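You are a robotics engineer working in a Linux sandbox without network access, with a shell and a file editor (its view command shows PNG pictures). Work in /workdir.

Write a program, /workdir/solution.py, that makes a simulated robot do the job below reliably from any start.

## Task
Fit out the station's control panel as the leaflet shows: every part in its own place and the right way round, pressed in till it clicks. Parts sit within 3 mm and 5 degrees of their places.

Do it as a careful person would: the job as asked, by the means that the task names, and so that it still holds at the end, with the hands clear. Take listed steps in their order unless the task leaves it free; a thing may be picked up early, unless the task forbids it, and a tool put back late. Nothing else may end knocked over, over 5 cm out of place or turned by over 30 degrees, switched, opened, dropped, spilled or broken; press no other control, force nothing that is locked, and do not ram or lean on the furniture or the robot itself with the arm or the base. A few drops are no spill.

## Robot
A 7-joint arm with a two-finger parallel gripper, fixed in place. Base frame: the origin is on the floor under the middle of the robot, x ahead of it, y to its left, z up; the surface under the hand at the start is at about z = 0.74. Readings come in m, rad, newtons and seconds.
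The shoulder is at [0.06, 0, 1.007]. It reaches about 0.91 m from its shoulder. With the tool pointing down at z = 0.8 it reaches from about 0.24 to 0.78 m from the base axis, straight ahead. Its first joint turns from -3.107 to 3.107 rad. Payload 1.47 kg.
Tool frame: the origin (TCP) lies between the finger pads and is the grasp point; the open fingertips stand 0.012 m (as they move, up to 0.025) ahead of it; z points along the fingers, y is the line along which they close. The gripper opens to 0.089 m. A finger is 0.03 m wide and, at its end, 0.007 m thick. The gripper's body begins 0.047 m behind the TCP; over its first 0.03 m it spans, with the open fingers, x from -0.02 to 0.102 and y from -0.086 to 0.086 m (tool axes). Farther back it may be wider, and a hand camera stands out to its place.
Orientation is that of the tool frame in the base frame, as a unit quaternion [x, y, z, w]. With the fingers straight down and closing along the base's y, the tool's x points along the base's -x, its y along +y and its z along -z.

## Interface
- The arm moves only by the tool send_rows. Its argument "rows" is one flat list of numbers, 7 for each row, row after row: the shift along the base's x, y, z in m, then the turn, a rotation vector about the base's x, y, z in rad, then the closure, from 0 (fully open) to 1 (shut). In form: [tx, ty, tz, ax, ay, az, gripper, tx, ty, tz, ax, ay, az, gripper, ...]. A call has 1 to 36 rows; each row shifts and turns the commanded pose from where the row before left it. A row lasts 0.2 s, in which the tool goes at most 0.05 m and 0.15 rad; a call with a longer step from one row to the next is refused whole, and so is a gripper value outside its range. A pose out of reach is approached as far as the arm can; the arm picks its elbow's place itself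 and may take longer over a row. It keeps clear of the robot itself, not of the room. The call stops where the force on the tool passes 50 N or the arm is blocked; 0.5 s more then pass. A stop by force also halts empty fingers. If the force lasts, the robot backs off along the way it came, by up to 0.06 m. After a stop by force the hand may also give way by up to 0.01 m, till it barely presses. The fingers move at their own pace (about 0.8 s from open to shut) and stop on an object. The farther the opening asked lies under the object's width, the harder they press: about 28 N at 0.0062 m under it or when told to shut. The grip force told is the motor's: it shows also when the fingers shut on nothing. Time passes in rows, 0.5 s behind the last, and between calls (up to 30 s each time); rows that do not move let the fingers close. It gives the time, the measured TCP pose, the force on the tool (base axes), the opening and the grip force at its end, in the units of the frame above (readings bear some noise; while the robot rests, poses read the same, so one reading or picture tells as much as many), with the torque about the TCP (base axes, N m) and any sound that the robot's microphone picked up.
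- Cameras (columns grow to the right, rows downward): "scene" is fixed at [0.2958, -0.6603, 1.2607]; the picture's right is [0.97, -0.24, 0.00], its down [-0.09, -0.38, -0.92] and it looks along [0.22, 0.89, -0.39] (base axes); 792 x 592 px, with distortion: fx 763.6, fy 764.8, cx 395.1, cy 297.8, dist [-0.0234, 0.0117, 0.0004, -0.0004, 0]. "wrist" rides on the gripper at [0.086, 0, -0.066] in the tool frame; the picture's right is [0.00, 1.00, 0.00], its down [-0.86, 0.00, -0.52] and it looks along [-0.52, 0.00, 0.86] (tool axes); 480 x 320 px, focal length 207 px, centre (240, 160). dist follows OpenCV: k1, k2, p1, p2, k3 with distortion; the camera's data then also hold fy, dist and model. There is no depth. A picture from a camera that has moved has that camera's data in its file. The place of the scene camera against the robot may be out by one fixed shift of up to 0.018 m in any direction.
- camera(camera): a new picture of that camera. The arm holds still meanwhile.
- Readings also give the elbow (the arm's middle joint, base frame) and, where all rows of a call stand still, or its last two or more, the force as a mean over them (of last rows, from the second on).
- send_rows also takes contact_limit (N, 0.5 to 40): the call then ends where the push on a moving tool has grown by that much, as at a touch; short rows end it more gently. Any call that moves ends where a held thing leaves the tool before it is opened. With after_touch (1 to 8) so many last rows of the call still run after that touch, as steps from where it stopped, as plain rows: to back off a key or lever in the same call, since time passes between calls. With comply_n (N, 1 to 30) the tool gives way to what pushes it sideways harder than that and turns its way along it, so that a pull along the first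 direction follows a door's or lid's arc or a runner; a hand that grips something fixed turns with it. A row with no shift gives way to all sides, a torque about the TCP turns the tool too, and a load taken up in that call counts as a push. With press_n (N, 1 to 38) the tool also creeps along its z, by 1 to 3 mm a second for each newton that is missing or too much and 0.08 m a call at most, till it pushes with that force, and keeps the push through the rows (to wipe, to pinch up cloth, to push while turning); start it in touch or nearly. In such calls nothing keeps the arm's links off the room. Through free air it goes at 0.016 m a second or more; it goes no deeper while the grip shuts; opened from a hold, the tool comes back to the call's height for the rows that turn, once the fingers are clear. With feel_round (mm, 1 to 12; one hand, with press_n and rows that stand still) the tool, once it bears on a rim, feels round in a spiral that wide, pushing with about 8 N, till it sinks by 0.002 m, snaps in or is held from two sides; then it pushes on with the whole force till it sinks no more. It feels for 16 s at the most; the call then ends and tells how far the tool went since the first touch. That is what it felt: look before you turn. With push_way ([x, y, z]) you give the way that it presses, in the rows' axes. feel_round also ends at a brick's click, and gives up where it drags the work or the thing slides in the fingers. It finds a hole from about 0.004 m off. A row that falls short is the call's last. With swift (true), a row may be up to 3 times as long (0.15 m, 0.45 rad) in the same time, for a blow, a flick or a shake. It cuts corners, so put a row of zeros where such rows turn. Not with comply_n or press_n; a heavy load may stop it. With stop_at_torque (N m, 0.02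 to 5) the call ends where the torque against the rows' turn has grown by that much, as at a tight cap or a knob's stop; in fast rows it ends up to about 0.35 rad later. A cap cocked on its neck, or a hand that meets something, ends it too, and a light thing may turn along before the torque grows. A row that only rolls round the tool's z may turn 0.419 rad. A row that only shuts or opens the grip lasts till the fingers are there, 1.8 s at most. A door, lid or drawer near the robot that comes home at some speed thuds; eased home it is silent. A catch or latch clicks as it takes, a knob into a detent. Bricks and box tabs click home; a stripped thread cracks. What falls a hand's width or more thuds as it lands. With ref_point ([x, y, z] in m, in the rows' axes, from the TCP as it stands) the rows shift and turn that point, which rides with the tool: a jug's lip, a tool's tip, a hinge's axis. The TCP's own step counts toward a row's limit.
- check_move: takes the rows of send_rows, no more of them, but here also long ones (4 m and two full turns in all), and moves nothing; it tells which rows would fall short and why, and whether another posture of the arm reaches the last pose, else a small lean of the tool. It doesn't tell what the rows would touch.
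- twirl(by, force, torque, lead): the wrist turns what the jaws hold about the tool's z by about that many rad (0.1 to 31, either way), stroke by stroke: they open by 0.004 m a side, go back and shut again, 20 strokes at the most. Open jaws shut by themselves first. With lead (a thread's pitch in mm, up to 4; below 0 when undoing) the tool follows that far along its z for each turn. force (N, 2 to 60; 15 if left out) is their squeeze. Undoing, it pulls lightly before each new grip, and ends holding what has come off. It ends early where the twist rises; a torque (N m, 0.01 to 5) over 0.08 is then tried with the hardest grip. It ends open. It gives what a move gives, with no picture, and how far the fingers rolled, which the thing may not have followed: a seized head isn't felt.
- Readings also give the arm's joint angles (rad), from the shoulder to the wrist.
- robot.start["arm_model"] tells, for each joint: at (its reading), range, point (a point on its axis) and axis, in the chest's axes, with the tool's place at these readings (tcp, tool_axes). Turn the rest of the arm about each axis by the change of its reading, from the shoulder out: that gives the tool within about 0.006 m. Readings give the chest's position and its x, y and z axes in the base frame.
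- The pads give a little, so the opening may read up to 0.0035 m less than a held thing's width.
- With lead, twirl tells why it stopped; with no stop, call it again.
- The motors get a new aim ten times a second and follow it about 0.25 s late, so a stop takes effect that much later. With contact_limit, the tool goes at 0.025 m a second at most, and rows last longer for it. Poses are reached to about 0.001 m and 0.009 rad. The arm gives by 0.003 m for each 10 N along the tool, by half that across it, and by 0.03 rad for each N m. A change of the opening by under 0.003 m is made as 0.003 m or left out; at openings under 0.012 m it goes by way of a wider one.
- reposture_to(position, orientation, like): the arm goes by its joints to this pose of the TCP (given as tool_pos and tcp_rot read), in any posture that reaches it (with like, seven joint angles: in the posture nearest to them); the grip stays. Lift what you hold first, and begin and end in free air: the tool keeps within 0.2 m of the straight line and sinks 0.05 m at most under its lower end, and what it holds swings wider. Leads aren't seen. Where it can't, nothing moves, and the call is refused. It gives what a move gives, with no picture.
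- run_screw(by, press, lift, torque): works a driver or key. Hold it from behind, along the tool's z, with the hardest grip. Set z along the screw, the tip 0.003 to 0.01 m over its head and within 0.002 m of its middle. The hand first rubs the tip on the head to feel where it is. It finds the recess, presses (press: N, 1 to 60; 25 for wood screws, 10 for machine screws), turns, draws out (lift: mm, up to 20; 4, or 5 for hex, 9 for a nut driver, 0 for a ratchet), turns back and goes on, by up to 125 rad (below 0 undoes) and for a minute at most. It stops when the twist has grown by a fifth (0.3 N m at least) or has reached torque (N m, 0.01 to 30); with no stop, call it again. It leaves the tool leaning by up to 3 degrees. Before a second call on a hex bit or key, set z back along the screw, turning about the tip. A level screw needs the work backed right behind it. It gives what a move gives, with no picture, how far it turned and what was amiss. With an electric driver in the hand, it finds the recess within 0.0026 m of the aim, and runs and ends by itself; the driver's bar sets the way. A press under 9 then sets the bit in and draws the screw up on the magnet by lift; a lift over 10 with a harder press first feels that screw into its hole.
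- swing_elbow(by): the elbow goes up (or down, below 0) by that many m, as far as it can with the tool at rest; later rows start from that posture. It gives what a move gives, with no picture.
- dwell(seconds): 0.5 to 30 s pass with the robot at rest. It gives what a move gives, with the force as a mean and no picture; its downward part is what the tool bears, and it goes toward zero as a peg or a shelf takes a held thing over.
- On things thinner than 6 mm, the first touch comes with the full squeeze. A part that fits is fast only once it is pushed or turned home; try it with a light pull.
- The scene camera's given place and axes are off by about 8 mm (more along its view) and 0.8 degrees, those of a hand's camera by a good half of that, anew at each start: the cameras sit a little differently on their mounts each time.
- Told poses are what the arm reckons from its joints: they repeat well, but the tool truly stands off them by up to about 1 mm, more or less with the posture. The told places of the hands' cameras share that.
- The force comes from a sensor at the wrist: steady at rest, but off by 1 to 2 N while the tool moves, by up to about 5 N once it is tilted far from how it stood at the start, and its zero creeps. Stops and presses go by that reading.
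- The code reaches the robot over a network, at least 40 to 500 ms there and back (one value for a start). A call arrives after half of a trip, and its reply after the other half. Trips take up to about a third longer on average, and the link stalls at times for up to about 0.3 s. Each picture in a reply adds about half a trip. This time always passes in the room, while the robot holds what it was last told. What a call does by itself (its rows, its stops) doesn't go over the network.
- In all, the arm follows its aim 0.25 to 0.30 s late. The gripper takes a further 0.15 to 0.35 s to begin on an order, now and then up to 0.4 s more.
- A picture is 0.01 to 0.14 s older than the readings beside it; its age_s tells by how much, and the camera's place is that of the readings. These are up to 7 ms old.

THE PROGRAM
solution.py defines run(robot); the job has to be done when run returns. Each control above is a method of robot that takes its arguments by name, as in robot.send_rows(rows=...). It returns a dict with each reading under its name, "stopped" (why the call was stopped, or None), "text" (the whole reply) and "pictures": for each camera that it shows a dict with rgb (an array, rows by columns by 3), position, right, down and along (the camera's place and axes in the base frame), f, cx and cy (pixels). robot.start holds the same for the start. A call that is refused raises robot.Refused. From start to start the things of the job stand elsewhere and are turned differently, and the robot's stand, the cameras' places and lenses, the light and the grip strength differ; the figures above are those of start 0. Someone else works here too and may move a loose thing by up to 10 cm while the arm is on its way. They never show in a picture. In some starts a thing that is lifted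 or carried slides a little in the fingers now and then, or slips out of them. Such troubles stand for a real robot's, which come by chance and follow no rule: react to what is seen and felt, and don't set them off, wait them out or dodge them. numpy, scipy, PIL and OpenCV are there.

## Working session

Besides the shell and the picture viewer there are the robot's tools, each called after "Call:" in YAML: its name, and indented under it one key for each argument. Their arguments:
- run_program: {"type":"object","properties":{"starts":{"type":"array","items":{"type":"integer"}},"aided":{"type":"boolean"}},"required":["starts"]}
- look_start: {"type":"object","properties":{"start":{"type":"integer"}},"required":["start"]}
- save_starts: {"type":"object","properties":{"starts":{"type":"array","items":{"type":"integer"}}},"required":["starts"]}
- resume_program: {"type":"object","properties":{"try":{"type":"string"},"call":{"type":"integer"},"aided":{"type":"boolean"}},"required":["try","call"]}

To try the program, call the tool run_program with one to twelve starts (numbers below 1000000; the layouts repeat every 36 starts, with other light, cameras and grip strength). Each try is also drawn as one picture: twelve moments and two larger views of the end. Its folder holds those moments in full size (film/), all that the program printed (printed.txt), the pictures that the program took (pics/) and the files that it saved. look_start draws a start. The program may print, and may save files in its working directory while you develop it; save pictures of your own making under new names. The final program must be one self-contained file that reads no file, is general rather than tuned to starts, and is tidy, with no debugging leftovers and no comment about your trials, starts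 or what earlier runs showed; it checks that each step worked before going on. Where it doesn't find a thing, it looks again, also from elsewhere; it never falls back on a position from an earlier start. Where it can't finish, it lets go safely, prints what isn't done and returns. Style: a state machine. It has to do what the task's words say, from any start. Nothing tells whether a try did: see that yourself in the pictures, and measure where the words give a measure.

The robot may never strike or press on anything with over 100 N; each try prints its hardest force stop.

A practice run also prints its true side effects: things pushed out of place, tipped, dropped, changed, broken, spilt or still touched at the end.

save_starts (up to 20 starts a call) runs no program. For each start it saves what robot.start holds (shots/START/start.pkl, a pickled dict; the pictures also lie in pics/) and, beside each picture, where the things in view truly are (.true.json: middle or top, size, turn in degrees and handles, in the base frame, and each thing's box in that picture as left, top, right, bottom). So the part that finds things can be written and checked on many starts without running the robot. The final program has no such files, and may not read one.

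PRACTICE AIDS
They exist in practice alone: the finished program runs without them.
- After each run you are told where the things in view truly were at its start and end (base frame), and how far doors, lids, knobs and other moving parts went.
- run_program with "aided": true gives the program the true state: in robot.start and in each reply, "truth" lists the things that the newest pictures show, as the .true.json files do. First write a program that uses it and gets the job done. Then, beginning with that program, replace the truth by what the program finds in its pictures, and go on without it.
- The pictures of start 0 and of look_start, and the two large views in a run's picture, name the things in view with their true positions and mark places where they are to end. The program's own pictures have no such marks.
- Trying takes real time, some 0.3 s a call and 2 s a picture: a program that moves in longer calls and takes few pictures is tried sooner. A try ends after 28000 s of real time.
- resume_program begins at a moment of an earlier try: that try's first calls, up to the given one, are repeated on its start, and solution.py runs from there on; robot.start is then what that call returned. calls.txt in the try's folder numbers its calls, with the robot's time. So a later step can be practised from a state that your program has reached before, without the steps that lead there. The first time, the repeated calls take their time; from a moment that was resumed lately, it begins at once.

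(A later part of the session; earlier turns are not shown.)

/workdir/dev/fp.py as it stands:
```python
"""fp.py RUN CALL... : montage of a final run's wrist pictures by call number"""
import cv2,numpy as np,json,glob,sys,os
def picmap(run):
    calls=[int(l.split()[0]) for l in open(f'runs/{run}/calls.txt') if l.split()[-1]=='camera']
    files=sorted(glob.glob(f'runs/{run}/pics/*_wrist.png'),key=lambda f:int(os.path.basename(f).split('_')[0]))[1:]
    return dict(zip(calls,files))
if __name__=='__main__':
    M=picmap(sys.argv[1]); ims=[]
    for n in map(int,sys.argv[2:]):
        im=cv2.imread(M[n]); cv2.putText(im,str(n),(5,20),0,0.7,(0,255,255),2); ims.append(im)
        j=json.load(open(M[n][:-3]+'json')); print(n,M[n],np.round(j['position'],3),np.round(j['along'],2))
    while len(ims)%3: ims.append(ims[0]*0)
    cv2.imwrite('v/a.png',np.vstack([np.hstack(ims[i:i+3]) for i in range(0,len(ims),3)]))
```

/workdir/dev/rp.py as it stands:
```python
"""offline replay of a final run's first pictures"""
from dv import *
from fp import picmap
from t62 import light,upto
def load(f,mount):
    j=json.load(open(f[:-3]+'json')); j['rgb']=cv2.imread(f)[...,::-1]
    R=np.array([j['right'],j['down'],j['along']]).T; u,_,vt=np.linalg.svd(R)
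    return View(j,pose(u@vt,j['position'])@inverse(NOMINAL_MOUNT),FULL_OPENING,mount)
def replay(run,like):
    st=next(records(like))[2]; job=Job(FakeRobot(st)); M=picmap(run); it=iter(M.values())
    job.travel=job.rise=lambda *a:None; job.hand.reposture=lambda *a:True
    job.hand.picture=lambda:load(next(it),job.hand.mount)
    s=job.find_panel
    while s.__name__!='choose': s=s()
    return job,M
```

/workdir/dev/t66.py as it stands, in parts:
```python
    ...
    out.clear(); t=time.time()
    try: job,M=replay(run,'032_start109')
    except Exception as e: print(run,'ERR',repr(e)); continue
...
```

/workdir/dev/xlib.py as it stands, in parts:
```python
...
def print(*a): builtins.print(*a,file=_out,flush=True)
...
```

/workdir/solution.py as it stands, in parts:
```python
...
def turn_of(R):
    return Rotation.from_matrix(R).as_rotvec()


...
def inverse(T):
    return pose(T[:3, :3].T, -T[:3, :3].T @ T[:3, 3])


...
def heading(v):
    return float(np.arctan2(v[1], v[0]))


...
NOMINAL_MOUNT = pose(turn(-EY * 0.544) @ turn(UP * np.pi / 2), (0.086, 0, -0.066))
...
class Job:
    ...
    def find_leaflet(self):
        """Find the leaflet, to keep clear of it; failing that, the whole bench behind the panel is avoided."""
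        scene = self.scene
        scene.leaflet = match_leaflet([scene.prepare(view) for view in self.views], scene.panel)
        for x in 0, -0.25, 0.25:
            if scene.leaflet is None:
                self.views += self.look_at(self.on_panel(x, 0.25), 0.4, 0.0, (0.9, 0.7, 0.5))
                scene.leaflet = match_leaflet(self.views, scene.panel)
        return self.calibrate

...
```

Call:
run_program:
  starts: [126,127,128,129,130,131,132,133,134,135,136,137]

```text
start 126: the program ran to its end; ended at 1433 s after 707 calls; force stops 0; side effects: none; picture: runs/034_start126/film.png
truly, at the start (base frame, m): power module middle [0.352, 0.32, 0.761], turned -143.0 degrees; processor module middle [0.443, 0.314, 0.761], turned -94.0 degrees; input module middle [0.394, 0.446, 0.754], turned -154.0 degrees; output module middle [0.375, 0.223, 0.754], turned -126.0 degrees; analogue module middle [0.604, 0.373, 0.754], turned 110.0 degrees; end module middle [0.369, 0.125, 0.752], turned 98.0 degrees; orange terminal block middle [0.47, -0.246, 0.748], turned -168.0 degrees; green terminal block middle [0.313, -0.219, 0.748], turned -179.0 degrees; red terminal block middle [0.471, -0.37, 0.748], turned 70.0 degrees; blue terminal block middle [0.585, -0.234, 0.748], turned -146.0 degrees; memory card middle [0.345, -0.05, 0.76], turned -90.0 degrees; plug-in relay middle [0.388, -0.263, 0.751], turned -134.0 degrees; plug-in relay middle [0.351, -0.416, 0.751], turned 155.0 degrees; plug-in relay middle [0.528, -0.156, 0.751], turned 143.0 degrees; plug-in relay middle [0.648, -0.32, 0.751], turned -29.0 degrees; purple fuse carrier middle [0.653, -0.381, 0.747], turned -130.0 degrees
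truly, at the end (base frame, m): power module middle [0.547, 0.133, 0.796], turned -90.0 degrees; processor module middle [0.547, 0.089, 0.799], turned -90.0 degrees; input module middle [0.547, 0.052, 0.796], turned -90.0 degrees; output module middle [0.547, 0.022, 0.797], turned -90.0 degrees; analogue module middle [0.547, -0.008, 0.796], turned -90.0 degrees; end module middle [0.547, -0.036, 0.784], turned -90.0 degrees; orange terminal block middle [0.552, 0.133, 0.834], turned -90.0 degrees; green terminal block middle [0.552, 0.052, 0.834], turned -90.0 degrees; red terminal block middle [0.552, 0.022, 0.834], turned -90.0 degrees; blue terminal block middle [0.552, -0.008, 0.834], turned -90.0 degrees; memory card middle [0.553, 0.089, 0.837], turned -90.0 degrees; plug-in relay middle [0.449, 0.046, 0.792], turned -90.0 degrees; plug-in relay middle [0.449, 0.172, 0.792], turned -90.0 degrees; plug-in relay middle [0.449, 0.13, 0.792], turned -90.0 degrees; plug-in relay middle [0.449, 0.088, 0.792], turned -90.0 degrees; purple fuse carrier middle [0.449, -0.006, 0.781], turned -90.0 degrees
The panel is fitted out.

start 127: the program ran to its end; ended at 1294 s after 635 calls; force stops 0; side effects: none; picture: runs/034_start127/film.png
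truly, at the start (base frame, m): power module middle [0.339, 0.228, 0.761], turned -93.0 degrees; processor module middle [0.149, 0.505, 0.761], turned 75.0 degrees; input module middle [0.295, 0.608, 0.754], turned 147.0 degrees; output module middle [0.103, 0.417, 0.754], turned -142.0 degrees; analogue module middle [0.164, 0.344, 0.754], turned -45.0 degrees; end module middle [0.158, 0.637, 0.752], turned -72.0 degrees; orange terminal block middle [0.655, 0.293, 0.748], turned 150.0 degrees; green terminal block middle [0.758, 0.008, 0.748], turned -83.0 degrees; red terminal block middle [0.661, 0.074, 0.748], turned -26.0 degrees; blue terminal block middle [0.705, -0.04, 0.748], turned 39.0 degrees; memory card middle [0.385, 0.173, 0.76], turned -45.0 degrees; plug-in relay middle [0.375, 0.078, 0.751], turned 164.0 degrees; plug-in relay middle [0.73, 0.131, 0.751], turned -15.0 degrees; plug-in relay middle [0.642, 0.154, 0.751], turned -73.0 degrees; plug-in relay middle [0.568, 0.179, 0.751], turned 158.0 degrees; purple fuse carrier middle [0.646, -0.097, 0.747], turned 53.0 degrees
truly, at the end (base frame, m): power module middle [0.399, 0.445, 0.796], turned -45.0 degrees; processor module middle [0.43, 0.415, 0.799], turned -45.0 degrees; input module middle [0.456, 0.388, 0.796], turned -45.0 degrees; output module middle [0.477, 0.367, 0.797], turned -45.0 degrees; analogue module middle [0.499, 0.346, 0.796], turned -45.0 degrees; end module middle [0.518, 0.326, 0.784], turned -45.0 degrees; orange terminal block middle [0.402, 0.449, 0.834], turned -45.0 degrees; green terminal block middle [0.46, 0.392, 0.834], turned -45.0 degrees; red terminal block middle [0.481, 0.371, 0.834], turned -44.0 degrees; blue terminal block middle [0.502,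 0.349, 0.834], turned -45.0 degrees; memory card middle [0.433, 0.418, 0.837], turned -45.0 degrees; plug-in relay middle [0.302, 0.404, 0.792], turned -45.0 degrees; plug-in relay middle [0.332, 0.374, 0.792], turned -45.0 degrees; plug-in relay middle [0.391, 0.315, 0.792], turned -45.0 degrees; plug-in relay middle [0.361, 0.344, 0.792], turned -45.0 degrees; purple fuse carrier middle [0.428, 0.278, 0.781], turned -46.0 degrees
The panel is fitted out.

start 128: the program ran to its end; ended at 1559 s after 726 calls; force stops 0; side effects: none; picture: runs/034_start128/film.png
truly, at the start (base frame, m): power module middle [0.297, 0.441, 0.761], turned 71.0 degrees; processor module middle [0.204, 0.554, 0.761], turned -55.0 degrees; input module middle [0.373, 0.688, 0.754], turned -50.0 degrees; output module middle [0.205, 0.343, 0.754], turned 95.0 degrees; analogue module middle [0.343, 0.214, 0.754], turned 106.0 degrees; end module middle [0.21, 0.653, 0.752], turned -144.0 degrees; orange terminal block middle [0.631, 0.229, 0.748], turned 8.0 degrees; green terminal block middle [0.563, 0.031, 0.748], turned -121.0 degrees; red terminal block middle [0.553, 0.154, 0.748], turned -147.0 degrees; blue terminal block middle [0.627, -0.041, 0.748], turned -81.0 degrees; memory card middle [0.421, 0.138, 0.76], turned -45.0 degrees; plug-in relay middle [0.787, 0.181, 0.751], turned -171.0 degrees; plug-in relay middle [0.688, 0.267, 0.751], turned -38.0 degrees; plug-in relay middle [0.672, 0.171, 0.751], turned 159.0 degrees; plug-in relay middle [0.727, 0.216, 0.751], turned 47.0 degrees; purple fuse carrier middle [0.495, 0.083, 0.747], turned 80.0 degrees
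truly, at the end (base frame, m): power module middle [0.434, 0.41, 0.796], turned -45.0 degrees; processor module middle [0.465, 0.379, 0.799], turned -45.0 degrees; input module middle [0.492, 0.353, 0.797], turned -45.0 degrees; output module middle [0.513, 0.332, 0.796], turned -45.0 degrees; analogue module middle [0.534, 0.31, 0.796], turned -45.0 degrees; end module middle [0.554, 0.29, 0.784], turned -45.0 degrees; orange terminal block middle [0.438, 0.414, 0.834], turned -45.0 degrees; green terminal block middle [0.495, 0.357, 0.834], turned -45.0 degrees; red terminal block middle [0.516, 0.335, 0.834], turned -45.0 degrees; blue terminal block middle [0.537, 0.314, 0.834], turned -45.0 degrees; memory card middle [0.469, 0.383, 0.837], turned -45.0 degrees; plug-in relay middle [0.426, 0.279, 0.792], turned -45.0 degrees; plug-in relay middle [0.397, 0.309, 0.792], turned -45.0 degrees; plug-in relay middle [0.367, 0.339, 0.792], turned -45.0 degrees; plug-in relay middle [0.337, 0.368, 0.792], turned -45.0 degrees; purple fuse carrier middle [0.463, 0.242, 0.781], turned -45.0 degrees
The panel is fitted out.

start 129: the program ran to its end; ended at 1646 s after 784 calls; force stops 0; side effects: none; picture: runs/034_start129/film.png
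truly, at the start (base frame, m): power module middle [0.11, 0.473, 0.761], turned -152.0 degrees; processor module middle [0.197, 0.392, 0.761], turned -58.0 degrees; input module middle [0.27, 0.528, 0.754], turned 52.0 degrees; output module middle [0.164, 0.591, 0.754], turned 35.0 degrees; analogue module middle [0.052, 0.664, 0.754], turned 147.0 degrees; end module middle [0.215, 0.308, 0.752], turned -176.0 degrees; orange terminal block middle [0.549, -0.002, 0.748], turned -101.0 degrees; green terminal block middle [0.504, 0.166, 0.748], turned 123.0 degrees; red terminal block middle [0.74, 0.277, 0.748], turned -156.0 degrees; blue terminal block middle [0.565, 0.324, 0.748], turned 143.0 degrees; memory card middle [0.35, 0.209, 0.76], turned -45.0 degrees; plug-in relay middle [0.283, 0.26, 0.751], turned -152.0 degrees; plug-in relay middle [0.326, 0.183, 0.751], turned -169.0 degrees; plug-in relay middle [0.536, 0.257, 0.751], turned -39.0 degrees; plug-in relay middle [0.62, 0.111, 0.751], turned 117.0 degrees; purple fuse carrier middle [0.601, 0.184, 0.747], turned -55.0 degrees
truly, at the end (base frame, m): power module middle [0.364, 0.481, 0.796], turned -45.0 degrees; processor module middle [0.395, 0.45, 0.799], turned -45.0 degrees; input module middle [0.421, 0.423, 0.796], turned -45.0 degrees; output module middle [0.442, 0.402, 0.796], turned -45.0 degrees; analogue module middle [0.463, 0.381, 0.797], turned -45.0 degrees; end module middle [0.483, 0.361, 0.784], turned -45.0 degrees; orange terminal block middle [0.367, 0.484, 0.834], turned -45.0 degrees; green terminal block middle [0.424, 0.427, 0.834], turned -45.0 degrees; red terminal block middle [0.446, 0.406, 0.834], turned -45.0 degrees; blue terminal block middle [0.467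, 0.385, 0.834], turned -45.0 degrees; memory card middle [0.398, 0.454, 0.837], turned -45.0 degrees; plug-in relay middle [0.296, 0.409, 0.792], turned -45.0 degrees; plug-in relay middle [0.356, 0.35, 0.792], turned -45.0 degrees; plug-in relay middle [0.326, 0.38, 0.792], turned -45.0 degrees; plug-in relay middle [0.267, 0.439, 0.792], turned -45.0 degrees; purple fuse carrier middle [0.392, 0.313, 0.781], turned -45.0 degrees
The panel is fitted out.

start 130: the program ran to its end; ended at 1524 s after 729 calls; force stops 0; side effects: none; picture: runs/034_start130/film.png
truly, at the start (base frame, m): power module middle [0.589, 0.138, 0.761], turned 102.0 degrees; processor module middle [0.478, 0.217, 0.761], turned -64.0 degrees; input module middle [0.424, 0.029, 0.754], turned 96.0 degrees; output module middle [0.348, 0.041, 0.754], turned -167.0 degrees; analogue module middle [0.701, -0.014, 0.754], turned 180.0 degrees; end module middle [0.362, 0.171, 0.752], turned -97.0 degrees; orange terminal block middle [0.428, -0.044, 0.748], turned 170.0 degrees; green terminal block middle [0.384, -0.104, 0.748], turned 162.0 degrees; red terminal block middle [0.684, -0.41, 0.748], turned -83.0 degrees; blue terminal block middle [0.523, -0.425, 0.748], turned 110.0 degrees; memory card middle [0.395, -0.2, 0.76], turned -90.0 degrees; plug-in relay middle [0.345, -0.421, 0.751], turned 97.0 degrees; plug-in relay middle [0.508, -0.332, 0.751], turned 23.0 degrees; plug-in relay middle [0.401, -0.332, 0.751], turned 150.0 degrees; plug-in relay middle [0.611, -0.474, 0.751], turned -89.0 degrees; purple fuse carrier middle [0.492, -0.557, 0.747], turned 60.0 degrees
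truly, at the end (base frame, m): power module middle [0.597, -0.017, 0.796], turned -90.0 degrees; processor module middle [0.597, -0.061, 0.799], turned -90.0 degrees; input module middle [0.597, -0.098, 0.797], turned -90.0 degrees; output module middle [0.597, -0.128, 0.796], turned -90.0 degrees; analogue module middle [0.597, -0.158, 0.796], turned -90.0 degrees; end module middle [0.597, -0.186, 0.784], turned -90.0 degrees; orange terminal block middle [0.602, -0.017, 0.834], turned -90.0 degrees; green terminal block middle [0.603, -0.098, 0.834], turned -90.0 degrees; red terminal block middle [0.602, -0.128, 0.834], turned -90.0 degrees; blue terminal block middle [0.602, -0.158, 0.834], turned -90.0 degrees; memory card middle [0.602, -0.061, 0.837], turned -90.0 degrees; plug-in relay middle [0.499, 0.022, 0.792], turned -90.0 degrees; plug-in relay middle [0.499, -0.104, 0.792], turned -90.0 degrees; plug-in relay middle [0.499, -0.02, 0.792], turned -90.0 degrees; plug-in relay middle [0.499, -0.062, 0.792], turned -90.0 degrees; purple fuse carrier middle [0.499, -0.156, 0.781], turned 90.0 degrees
The panel is fitted out.

start 131: the program ran to its end; ended at 1382 s after 655 calls; force stops 0; side effects: none; picture: runs/034_start131/film.png
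truly, at the start (base frame, m): power module middle [0.377, 0.363, 0.761], turned 41.0 degrees; processor module middle [0.598, 0.33, 0.761], turned 124.0 degrees; input module middle [0.468, 0.358, 0.754], turned 14.0 degrees; output module middle [0.366, 0.231, 0.754], turned 78.0 degrees; analogue module middle [0.518, 0.158, 0.754], turned 24.0 degrees; end module middle [0.377, 0.011, 0.752], turned -52.0 degrees; orange terminal block middle [0.388, -0.272, 0.748], turned 1.0 degrees; green terminal block middle [0.411, -0.547, 0.748], turned -15.0 degrees; red terminal block middle [0.638, -0.35, 0.748], turned -84.0 degrees; blue terminal block middle [0.374, -0.344, 0.748], turned 62.0 degrees; memory card middle [0.345, -0.15, 0.76], turned -90.0 degrees; plug-in relay middle [0.304, -0.456, 0.751], turned -112.0 degrees; plug-in relay middle [0.522, -0.426, 0.751], turned -165.0 degrees; plug-in relay middle [0.51, -0.291, 0.751], turned -21.0 degrees; plug-in relay middle [0.326, -0.229, 0.751], turned -88.0 degrees; purple fuse carrier middle [0.449, -0.238, 0.747], turned -178.0 degrees
truly, at the end (base frame, m): power module middle [0.547, 0.033, 0.797], turned -90.0 degrees; processor module middle [0.547, -0.011, 0.799], turned -90.0 degrees; input module middle [0.547, -0.048, 0.797], turned -90.0 degrees; output module middle [0.547, -0.078, 0.796], turned -90.0 degrees; analogue module middle [0.547, -0.108, 0.796], turned -90.0 degrees; end module middle [0.547, -0.136, 0.784], turned -90.0 degrees; orange terminal block middle [0.552, 0.033, 0.834], turned -90.0 degrees; green terminal block middle [0.552, -0.048, 0.834], turned -90.0 degrees; red terminal block middle [0.552, -0.078, 0.834], turned -90.0 degrees; blue terminal block middle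 [0.552, -0.108, 0.834], turned -90.0 degrees; memory card middle [0.553, -0.011, 0.837], turned -90.0 degrees; plug-in relay middle [0.449, -0.012, 0.792], turned -90.0 degrees; plug-in relay middle [0.449, -0.054, 0.792], turned -90.0 degrees; plug-in relay middle [0.449, 0.072, 0.792], turned -90.0 degrees; plug-in relay middle [0.449, 0.03, 0.792], turned -90.0 degrees; purple fuse carrier middle [0.449, -0.106, 0.781], turned -90.0 degrees
The panel is fitted out.

start 132: the program ran to its end; ended at 1301 s after 650 calls; force stops 0; side effects: none; picture: runs/034_start132/film.png
truly, at the start (base frame, m): power module middle [0.294, 0.459, 0.761], turned -60.0 degrees; processor module middle [0.376, 0.587, 0.761], turned 143.0 degrees; input module middle [0.197, 0.425, 0.754], turned 26.0 degrees; output module middle [0.288, 0.298, 0.754], turned -165.0 degrees; analogue module middle [0.222, 0.269, 0.754], turned -138.0 degrees; end module middle [0.084, 0.594, 0.752], turned 95.0 degrees; orange terminal block middle [0.336, 0.234, 0.748], turned -47.0 degrees; green terminal block middle [0.6, 0.088, 0.748], turned 81.0 degrees; red terminal block middle [0.602, 0.171, 0.748], turned 84.0 degrees; blue terminal block middle [0.566, -0.037, 0.748], turned -2.0 degrees; memory card middle [0.421, 0.138, 0.76], turned -45.0 degrees; plug-in relay middle [0.396, 0.209, 0.751], turned -2.0 degrees; plug-in relay middle [0.444, 0.16, 0.751], turned -52.0 degrees; plug-in relay middle [0.376, 0.126, 0.751], turned 20.0 degrees; plug-in relay middle [0.73, 0.056, 0.751], turned 140.0 degrees; yellow fuse carrier middle [0.726, 0.178, 0.747], turned -165.0 degrees
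truly, at the end (base frame, m): power module middle [0.434, 0.41, 0.797], turned -45.0 degrees; processor module middle [0.465, 0.379, 0.799], turned -45.0 degrees; input module middle [0.491, 0.353, 0.797], turned -45.0 degrees; output module middle [0.513, 0.331, 0.797], turned -45.0 degrees; analogue module middle [0.534, 0.31, 0.796], turned -45.0 degrees; end module middle [0.554, 0.291, 0.783], turned -45.0 degrees; orange terminal block middle [0.438, 0.414, 0.834], turned -45.0 degrees; green terminal block middle [0.495, 0.356, 0.834], turned -45.0 degrees; red terminal block middle [0.516, 0.335, 0.834], turned -45.0 degrees; blue terminal block middle [0.537, 0.314, 0.834], turned -45.0 degrees; memory card middle [0.469, 0.383, 0.837], turned -45.0 degrees; plug-in relay middle [0.367, 0.338, 0.792], turned -45.0 degrees; plug-in relay middle [0.397, 0.309, 0.792], turned -45.0 degrees; plug-in relay middle [0.426, 0.279, 0.792], turned -45.0 degrees; plug-in relay middle [0.337, 0.368, 0.792], turned -45.0 degrees; purple fuse carrier middle [0.463, 0.242, 0.781], turned -45.0 degrees
The panel is fitted out.

start 133: the program ran to its end; ended at 1528 s after 671 calls; force stops 0; side effects: none; picture: runs/034_start133/film.png
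truly, at the start (base frame, m): power module middle [0.213, 0.551, 0.761], turned 106.0 degrees; processor module middle [0.067, 0.565, 0.761], turned -140.0 degrees; input module middle [0.432, 0.644, 0.754], turned -136.0 degrees; output module middle [0.286, 0.324, 0.754], turned 87.0 degrees; analogue module middle [0.24, 0.449, 0.754], turned -118.0 degrees; end module middle [0.272, 0.657, 0.752], turned -99.0 degrees; orange terminal block middle [0.723, 0.329, 0.748], turned -118.0 degrees; green terminal block middle [0.679, 0.369, 0.748], turned 44.0 degrees; red terminal block middle [0.689, 0.032, 0.748], turned -168.0 degrees; blue terminal block middle [0.655, 0.128, 0.748], turned -24.0 degrees; memory card middle [0.421, 0.209, 0.76], turned -45.0 degrees; plug-in relay middle [0.394, 0.272, 0.751], turned -172.0 degrees; plug-in relay middle [0.624, 0.295, 0.751], turned -150.0 degrees; plug-in relay middle [0.709, 0.179, 0.751], turned -47.0 degrees; plug-in relay middle [0.325, 0.212, 0.751], turned 112.0 degrees; purple fuse carrier middle [0.563, 0.181, 0.747], turned -159.0 degrees
truly, at the end (base frame, m): power module middle [0.434, 0.481, 0.796], turned -45.0 degrees; processor module middle [0.465, 0.45, 0.799], turned -45.0 degrees; input module middle [0.492, 0.423, 0.796], turned -45.0 degrees; output module middle [0.513, 0.402, 0.796], turned -45.0 degrees; analogue module middle [0.534, 0.381, 0.796], turned -45.0 degrees; end module middle [0.554, 0.361, 0.784], turned -45.0 degrees; orange terminal block middle [0.438, 0.484, 0.834], turned -45.0 degrees; green terminal block middle [0.495, 0.427, 0.834], turned -45.0 degrees; red terminal block middle [0.516, 0.406, 0.834], turned -45.0 degrees; blue terminal block middle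 [0.537, 0.385, 0.834], turned -45.0 degrees; memory card middle [0.469, 0.453, 0.837], turned -45.0 degrees; plug-in relay middle [0.367, 0.409, 0.792], turned -45.0 degrees; plug-in relay middle [0.397, 0.38, 0.792], turned -45.0 degrees; plug-in relay middle [0.426, 0.35, 0.792], turned -45.0 degrees; plug-in relay middle [0.337, 0.439, 0.792], turned -45.0 degrees; purple fuse carrier middle [0.463, 0.313, 0.781], turned -45.0 degrees
The panel is fitted out.

start 134: the program ran to its end; ended at 2040 s after 1031 calls; force stops 0; side effects: none; picture: runs/034_start134/film.png
truly, at the start (base frame, m): power module middle [0.201, 0.637, 0.761], turned 66.0 degrees; processor module middle [0.318, 0.384, 0.761], turned 63.0 degrees; input module middle [0.086, 0.593, 0.754], turned 138.0 degrees; output module middle [0.302, 0.675, 0.754], turned -62.0 degrees; analogue module middle [0.271, 0.526, 0.754], turned -2.0 degrees; end module middle [0.246, 0.441, 0.752], turned -137.0 degrees; orange terminal block middle [0.876, 0.232, 0.748], turned -60.0 degrees; green terminal block middle [0.702, 0.231, 0.748], turned -61.0 degrees; red terminal block middle [0.712, 0.077, 0.748], turned -16.0 degrees; blue terminal block middle [0.764, 0.173, 0.748], turned -100.0 degrees; memory card middle [0.456, 0.244, 0.76], turned -45.0 degrees; plug-in relay middle [0.633, 0.096, 0.751], turned -143.0 degrees; plug-in relay middle [0.745, 0.002, 0.751], turned -48.0 degrees; plug-in relay middle [0.71, -0.041, 0.751], turned -16.0 degrees; plug-in relay middle [0.818, 0.289, 0.751], turned -14.0 degrees; purple fuse carrier middle [0.678, 0.162, 0.747], turned 168.0 degrees
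truly, at the end (base frame, m): power module middle [0.47, 0.516, 0.796], turned -45.0 degrees; processor module middle [0.501, 0.485, 0.799], turned -45.0 degrees; input module middle [0.527, 0.459, 0.796], turned -45.0 degrees; output module middle [0.548, 0.438, 0.796], turned -45.0 degrees; analogue module middle [0.569, 0.416, 0.796], turned -45.0 degrees; end module middle [0.589, 0.397, 0.784], turned -45.0 degrees; orange terminal block middle [0.473, 0.52, 0.834], turned -45.0 degrees; green terminal block middle [0.53, 0.462, 0.834], turned -45.0 degrees; red terminal block middle [0.551, 0.441, 0.834], turned -45.0 degrees; blue terminal block middle [0.573, 0.42, 0.834], turned -45.0 degrees; memory card middle [0.504, 0.489, 0.837], turned -45.0 degrees; plug-in relay middle [0.432, 0.415, 0.792], turned -45.0 degrees; plug-in relay middle [0.462, 0.385, 0.792], turned -45.0 degrees; plug-in relay middle [0.373, 0.474, 0.792], turned -45.0 degrees; plug-in relay middle [0.402, 0.445, 0.792], turned -45.0 degrees; purple fuse carrier middle [0.499, 0.348, 0.781], turned -45.0 degrees
The panel is fitted out.

start 135: the program ran to its end; ended at 1760 s after 737 calls; force stops 0; side effects: none; picture: runs/034_start135/film.png
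truly, at the start (base frame, m): power module middle [0.347, 0.735, 0.761], turned -178.0 degrees; processor module middle [0.225, 0.258, 0.761], turned -116.0 degrees; input module middle [0.515, 0.484, 0.754], turned -40.0 degrees; output module middle [0.339, 0.472, 0.754], turned 37.0 degrees; analogue module middle [0.209, 0.434, 0.754], turned 164.0 degrees; end module middle [0.152, 0.598, 0.752], turned -59.0 degrees; orange terminal block middle [0.579, 0.056, 0.748], turned -58.0 degrees; green terminal block middle [0.582, -0.054, 0.748], turned -20.0 degrees; red terminal block middle [0.691, 0.048, 0.748], turned -23.0 degrees; blue terminal block middle [0.536, 0.105, 0.748], turned -162.0 degrees; memory card middle [0.421, 0.138, 0.76], turned -45.0 degrees; plug-in relay middle [0.813, 0.015, 0.751], turned 65.0 degrees; plug-in relay middle [0.33, 0.196, 0.751], turned 36.0 degrees; plug-in relay middle [0.673, 0.115, 0.751], turned 76.0 degrees; plug-in relay middle [0.656, 0.323, 0.751], turned -178.0 degrees; purple fuse carrier middle [0.496, 0.03, 0.747], turned 144.0 degrees
truly, at the end (base frame, m): power module middle [0.434, 0.41, 0.797], turned -45.0 degrees; processor module middle [0.465, 0.379, 0.799], turned -45.0 degrees; input module middle [0.492, 0.353, 0.796], turned -45.0 degrees; output module middle [0.513, 0.332, 0.797], turned -45.0 degrees; analogue module middle [0.534, 0.31, 0.797], turned -45.0 degrees; end module middle [0.554, 0.291, 0.783], turned -45.0 degrees; orange terminal block middle [0.438, 0.414, 0.834], turned -45.0 degrees; green terminal block middle [0.495, 0.356, 0.834], turned -45.0 degrees; red terminal block middle [0.516, 0.335, 0.834], turned -45.0 degrees; blue terminal block middle [0.538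, 0.314, 0.834], turned -45.0 degrees; memory card middle [0.469, 0.383, 0.837], turned -45.0 degrees; plug-in relay middle [0.337, 0.368, 0.792], turned -45.0 degrees; plug-in relay middle [0.367, 0.339, 0.792], turned -45.0 degrees; plug-in relay middle [0.397, 0.309, 0.792], turned -45.0 degrees; plug-in relay middle [0.426, 0.279, 0.792], turned -45.0 degrees; purple fuse carrier middle [0.463, 0.242, 0.781], turned 135.0 degrees
The panel is fitted out.

start 136: the program ran to its end; ended at 1434 s after 697 calls; force stops 0; side effects: none; picture: runs/034_start136/film.png
truly, at the start (base frame, m): power module middle [0.283, 0.382, 0.761], turned 139.0 degrees; processor module middle [0.224, 0.793, 0.761], turned 65.0 degrees; input module middle [0.045, 0.568, 0.754], turned 175.0 degrees; output module middle [0.248, 0.555, 0.754], turned 56.0 degrees; analogue module middle [0.171, 0.477, 0.754], turned -122.0 degrees; end module middle [0.366, 0.641, 0.752], turned -93.0 degrees; orange terminal block middle [0.683, 0.27, 0.748], turned -175.0 degrees; green terminal block middle [0.584, 0.111, 0.748], turned 126.0 degrees; red terminal block middle [0.645, 0.16, 0.748], turned -155.0 degrees; blue terminal block middle [0.735, 0.365, 0.748], turned 25.0 degrees; memory card middle [0.385, 0.244, 0.76], turned -45.0 degrees; plug-in relay middle [0.585, 0.248, 0.751], turned 131.0 degrees; plug-in relay middle [0.741, 0.211, 0.751], turned -134.0 degrees; plug-in relay middle [0.545, 0.297, 0.751], turned 58.0 degrees; plug-in relay middle [0.491, 0.201, 0.751], turned 132.0 degrees; purple fuse carrier middle [0.553, 0.046, 0.747], turned -151.0 degrees
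truly, at the end (base frame, m): power module middle [0.399, 0.516, 0.796], turned -45.0 degrees; processor module middle [0.43, 0.485, 0.799], turned -45.0 degrees; input module middle [0.456, 0.459, 0.797], turned -45.0 degrees; output module middle [0.477, 0.438, 0.796], turned -45.0 degrees; analogue module middle [0.499, 0.416, 0.797], turned -46.0 degrees; end module middle [0.518, 0.397, 0.784], turned -45.0 degrees; orange terminal block middle [0.403, 0.52, 0.834], turned -45.0 degrees; green terminal block middle [0.46, 0.463, 0.834], turned -45.0 degrees; red terminal block middle [0.481, 0.441, 0.834], turned -45.0 degrees; blue terminal block middle [0.502, 0.42, 0.834], turned -45.0 degrees; memory card middle [0.433, 0.489, 0.837], turned -45.0 degrees; plug-in relay middle [0.302, 0.474, 0.792], turned -45.0 degrees; plug-in relay middle [0.332, 0.445, 0.792], turned -45.0 degrees; plug-in relay middle [0.391, 0.385, 0.792], turned -45.0 degrees; plug-in relay middle [0.361, 0.415, 0.792], turned -45.0 degrees; purple fuse carrier middle [0.428, 0.348, 0.781], turned -45.0 degrees
The panel is fitted out.

start 137: the program ran to its end; ended at 8168 s after 3529 calls; force stops 0; side effects: none; picture: runs/034_start137/film.png
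truly, at the start (base frame, m): power module middle [0.328, 0.346, 0.761], turned 99.0 degrees; processor module middle [0.277, 0.576, 0.761], turned -131.0 degrees; input module middle [0.444, 0.647, 0.754], turned 1.0 degrees; output module middle [0.385, 0.727, 0.754], turned -66.0 degrees; analogue module middle [0.137, 0.6, 0.754], turned 134.0 degrees; end module middle [0.249, 0.466, 0.752], turned 166.0 degrees; orange terminal block middle [0.736, 0.314, 0.748], turned 174.0 degrees; green terminal block middle [0.604, 0.061, 0.748], turned 121.0 degrees; red terminal block middle [0.399, 0.3, 0.748], turned 0.0 degrees; blue terminal block middle [0.841, 0.128, 0.748], turned 31.0 degrees; memory card middle [0.456, 0.244, 0.76], turned -45.0 degrees; plug-in relay middle [0.693, 0.352, 0.751], turned -114.0 degrees; plug-in relay middle [0.691, 0.245, 0.751], turned 65.0 degrees; plug-in relay middle [0.778, 0.192, 0.751], turned 161.0 degrees; plug-in relay middle [0.606, 0.136, 0.751], turned 137.0 degrees; purple fuse carrier middle [0.503, 0.216, 0.747], turned 32.0 degrees
truly, at the end (base frame, m): power module middle [0.26, 0.655, 0.771], turned 75.0 degrees; processor module middle [0.355, 0.584, 0.773], turned 60.0 degrees; input module middle [0.308, 0.536, 0.771], turned 75.0 degrees; output module middle [0.548, 0.438, 0.797], turned -45.0 degrees; analogue module middle [0.718, 0.129, 0.771], turned 120.0 degrees; end module middle [0.587, 0.395, 0.787], turned -45.0 degrees; orange terminal block middle [0.736, 0.314, 0.748], turned 174.0 degrees; green terminal block middle [0.604, 0.061, 0.748], turned 121.0 degrees; red terminal block middle [0.552, 0.442, 0.834], turned -45.0 degrees; blue terminal block middle [0.841, 0.128, 0.748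], turned 31.0 degrees; memory card middle [0.456, 0.244, 0.76], turned -45.0 degrees; plug-in relay middle [0.645, 0.247, 0.762], turned 90.0 degrees; plug-in relay middle [0.67, 0.319, 0.762], turned 120.0 degrees; plug-in relay middle [0.162, 0.682, 0.762], turned 0.0 degrees; purple fuse carrier middle [0.69, 0.274, 0.753], turned -15.0 degrees; yellow fuse carrier middle [0.694, 0.223, 0.753], turned 120.0 degrees
Not fitted: power module, processor module, input module, analogue module, terminal block of the power module, terminal block of the input module, terminal block of the analogue module, memory card, relay 1, relay 2, relay 3, relay 4, purple fuse carrier, yellow fuse carrier, white fuse carrier
```

```bash
cd /workdir; cmp solution.py dev/final_v3.py; head -70 runs/034_start137/calls.txt | awk '{printf "%s:%s  ",$1,substr($4,1,4)} END{print ""}'; cat > dev/t69.py <<'E'
from rp import *
import dv
def note(*a):
    if a[0] in('leaflet','calibrate','survey','panel'): print(' '.join(str(np.round(x,4)) if not isinstance(x,str) else x for x in a))
dv.note=note
job,M=replay(sys.argv[1],'032_start109')
d=inverse(NOMINAL_MOUNT)@job.hand.mount
print('mount',1000*d[:3,3],np.degrees(turn_of(d[:3,:3])),'panel',job.scene.panel[:3,3],np.degrees(heading(job.scene.panel[:3,0])))
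E
python dev/t69.py 034_start137; grep -E "^    (survey|calibrate|panel)" runs/026_start101/out.txt
```

```text
1:send  2:repo  3:send  4:came  5:send  6:came  7:swin  8:swin  9:swin  10:swin  11:swin  12:send  13:came  14:send  15:came  16:send  17:came  18:send  19:came  20:send  21:came  22:send  23:came  24:send  25:came  26:send  27:came  28:send  29:came  30:send  31:came  32:swin  33:send  34:came  35:send  36:came  37:send  38:came  39:send  40:came  41:send  42:send  43:send  44:send  45:came  46:send  47:send  48:send  49:send  50:send  51:came  52:send  53:came  54:send  55:send  56:send  57:send  58:came  59:send  60:came  61:send  62:send  63:send  64:send  65:send  66:send  67:send  68:send  69:came  70:send  
panel [0.5056 0.431  0.74  ] 0.6804
survey 0.5922
leaflet 5902.5088 0.9656 [-0.0126  0.2165  0.005 ] 0.147
calibrate 0.4078 [0.5101 0.4354 0.738 ]
panel [0.6533 0.0094 0.74  ] 0.474
panel [0.5467 0.2303 0.74  ] 0.4754
panel [0.2149 0.5832 0.74  ] 0.5832
survey 0.1065
panel [0.5186 0.4133 0.74  ] 0.4467
panel [0.5212 0.4095 0.74  ] 0.4488
Not fitted: power module, processor module, input module, output module, analogue module, end module, terminal block of the power module, terminal block of the input module, terminal block of the output module, terminal block of the analogue module, memory card, relay 1, relay 2, relay 3, relay 4, purple fuse carrier, yellow fuse carrier, white fuse carrier
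    panel [0.502 0.43 0.74] 0.69
    survey 0.86
    calibrate 0.86 [0.502 0.43 0.74]Traceback (most recent call last):
  File "/workdir/dev/t69.py", line 6, in <module>
    job,M=replay(sys.argv[1],'032_start109')
          ~~~~~~^^^^^^^^^^^^^^^^^^^^^^^^^^^^
  File "/workdir/dev/rp.py", line 14, in replay
    while s.__name__!='choose': s=s()
                                  ~^^
  File "/workdir/src/i_job.py", line 406, in finish
    hand.straight(shifted(hand.aim, UP * np.clip(BENCH_Z + 0.25 - hand.aim[2, 3], MM, 0.15)), 0.03)
    ~~~~~~~~~~~~~^^^^^^^^^^^^^^^^^^^^^^^^^^^^^^^^^^^^^^^^^^^^^^^^^^^^^^^^^^^^^^^^^^^^^^^^^^^^^^^^^^
  File "/workdir/src/e_arm.py", line 134, in straight
    return self.follow([([goal], stride)], **options)
           ~~~~~~~~~~~^^^^^^^^^^^^^^^^^^^^^^^^^^^^^^^
  File "/workdir/src/e_arm.py", line 129, in follow
    if self.send(steps[first:first + 36], **options)['stopped']:
       ~~~~~~~~~^^^^^^^^^^^^^^^^^^^^^^^^^^^^^^^^^^^^
  File "/workdir/src/e_arm.py", line 101, in send
    self.reply = self.robot.send_rows(rows=rows, **options)
                 ^^^^^^^^^^^^^^^^^^^^
AttributeError: 'FakeRobot' object has no attribute 'send_rows'
```

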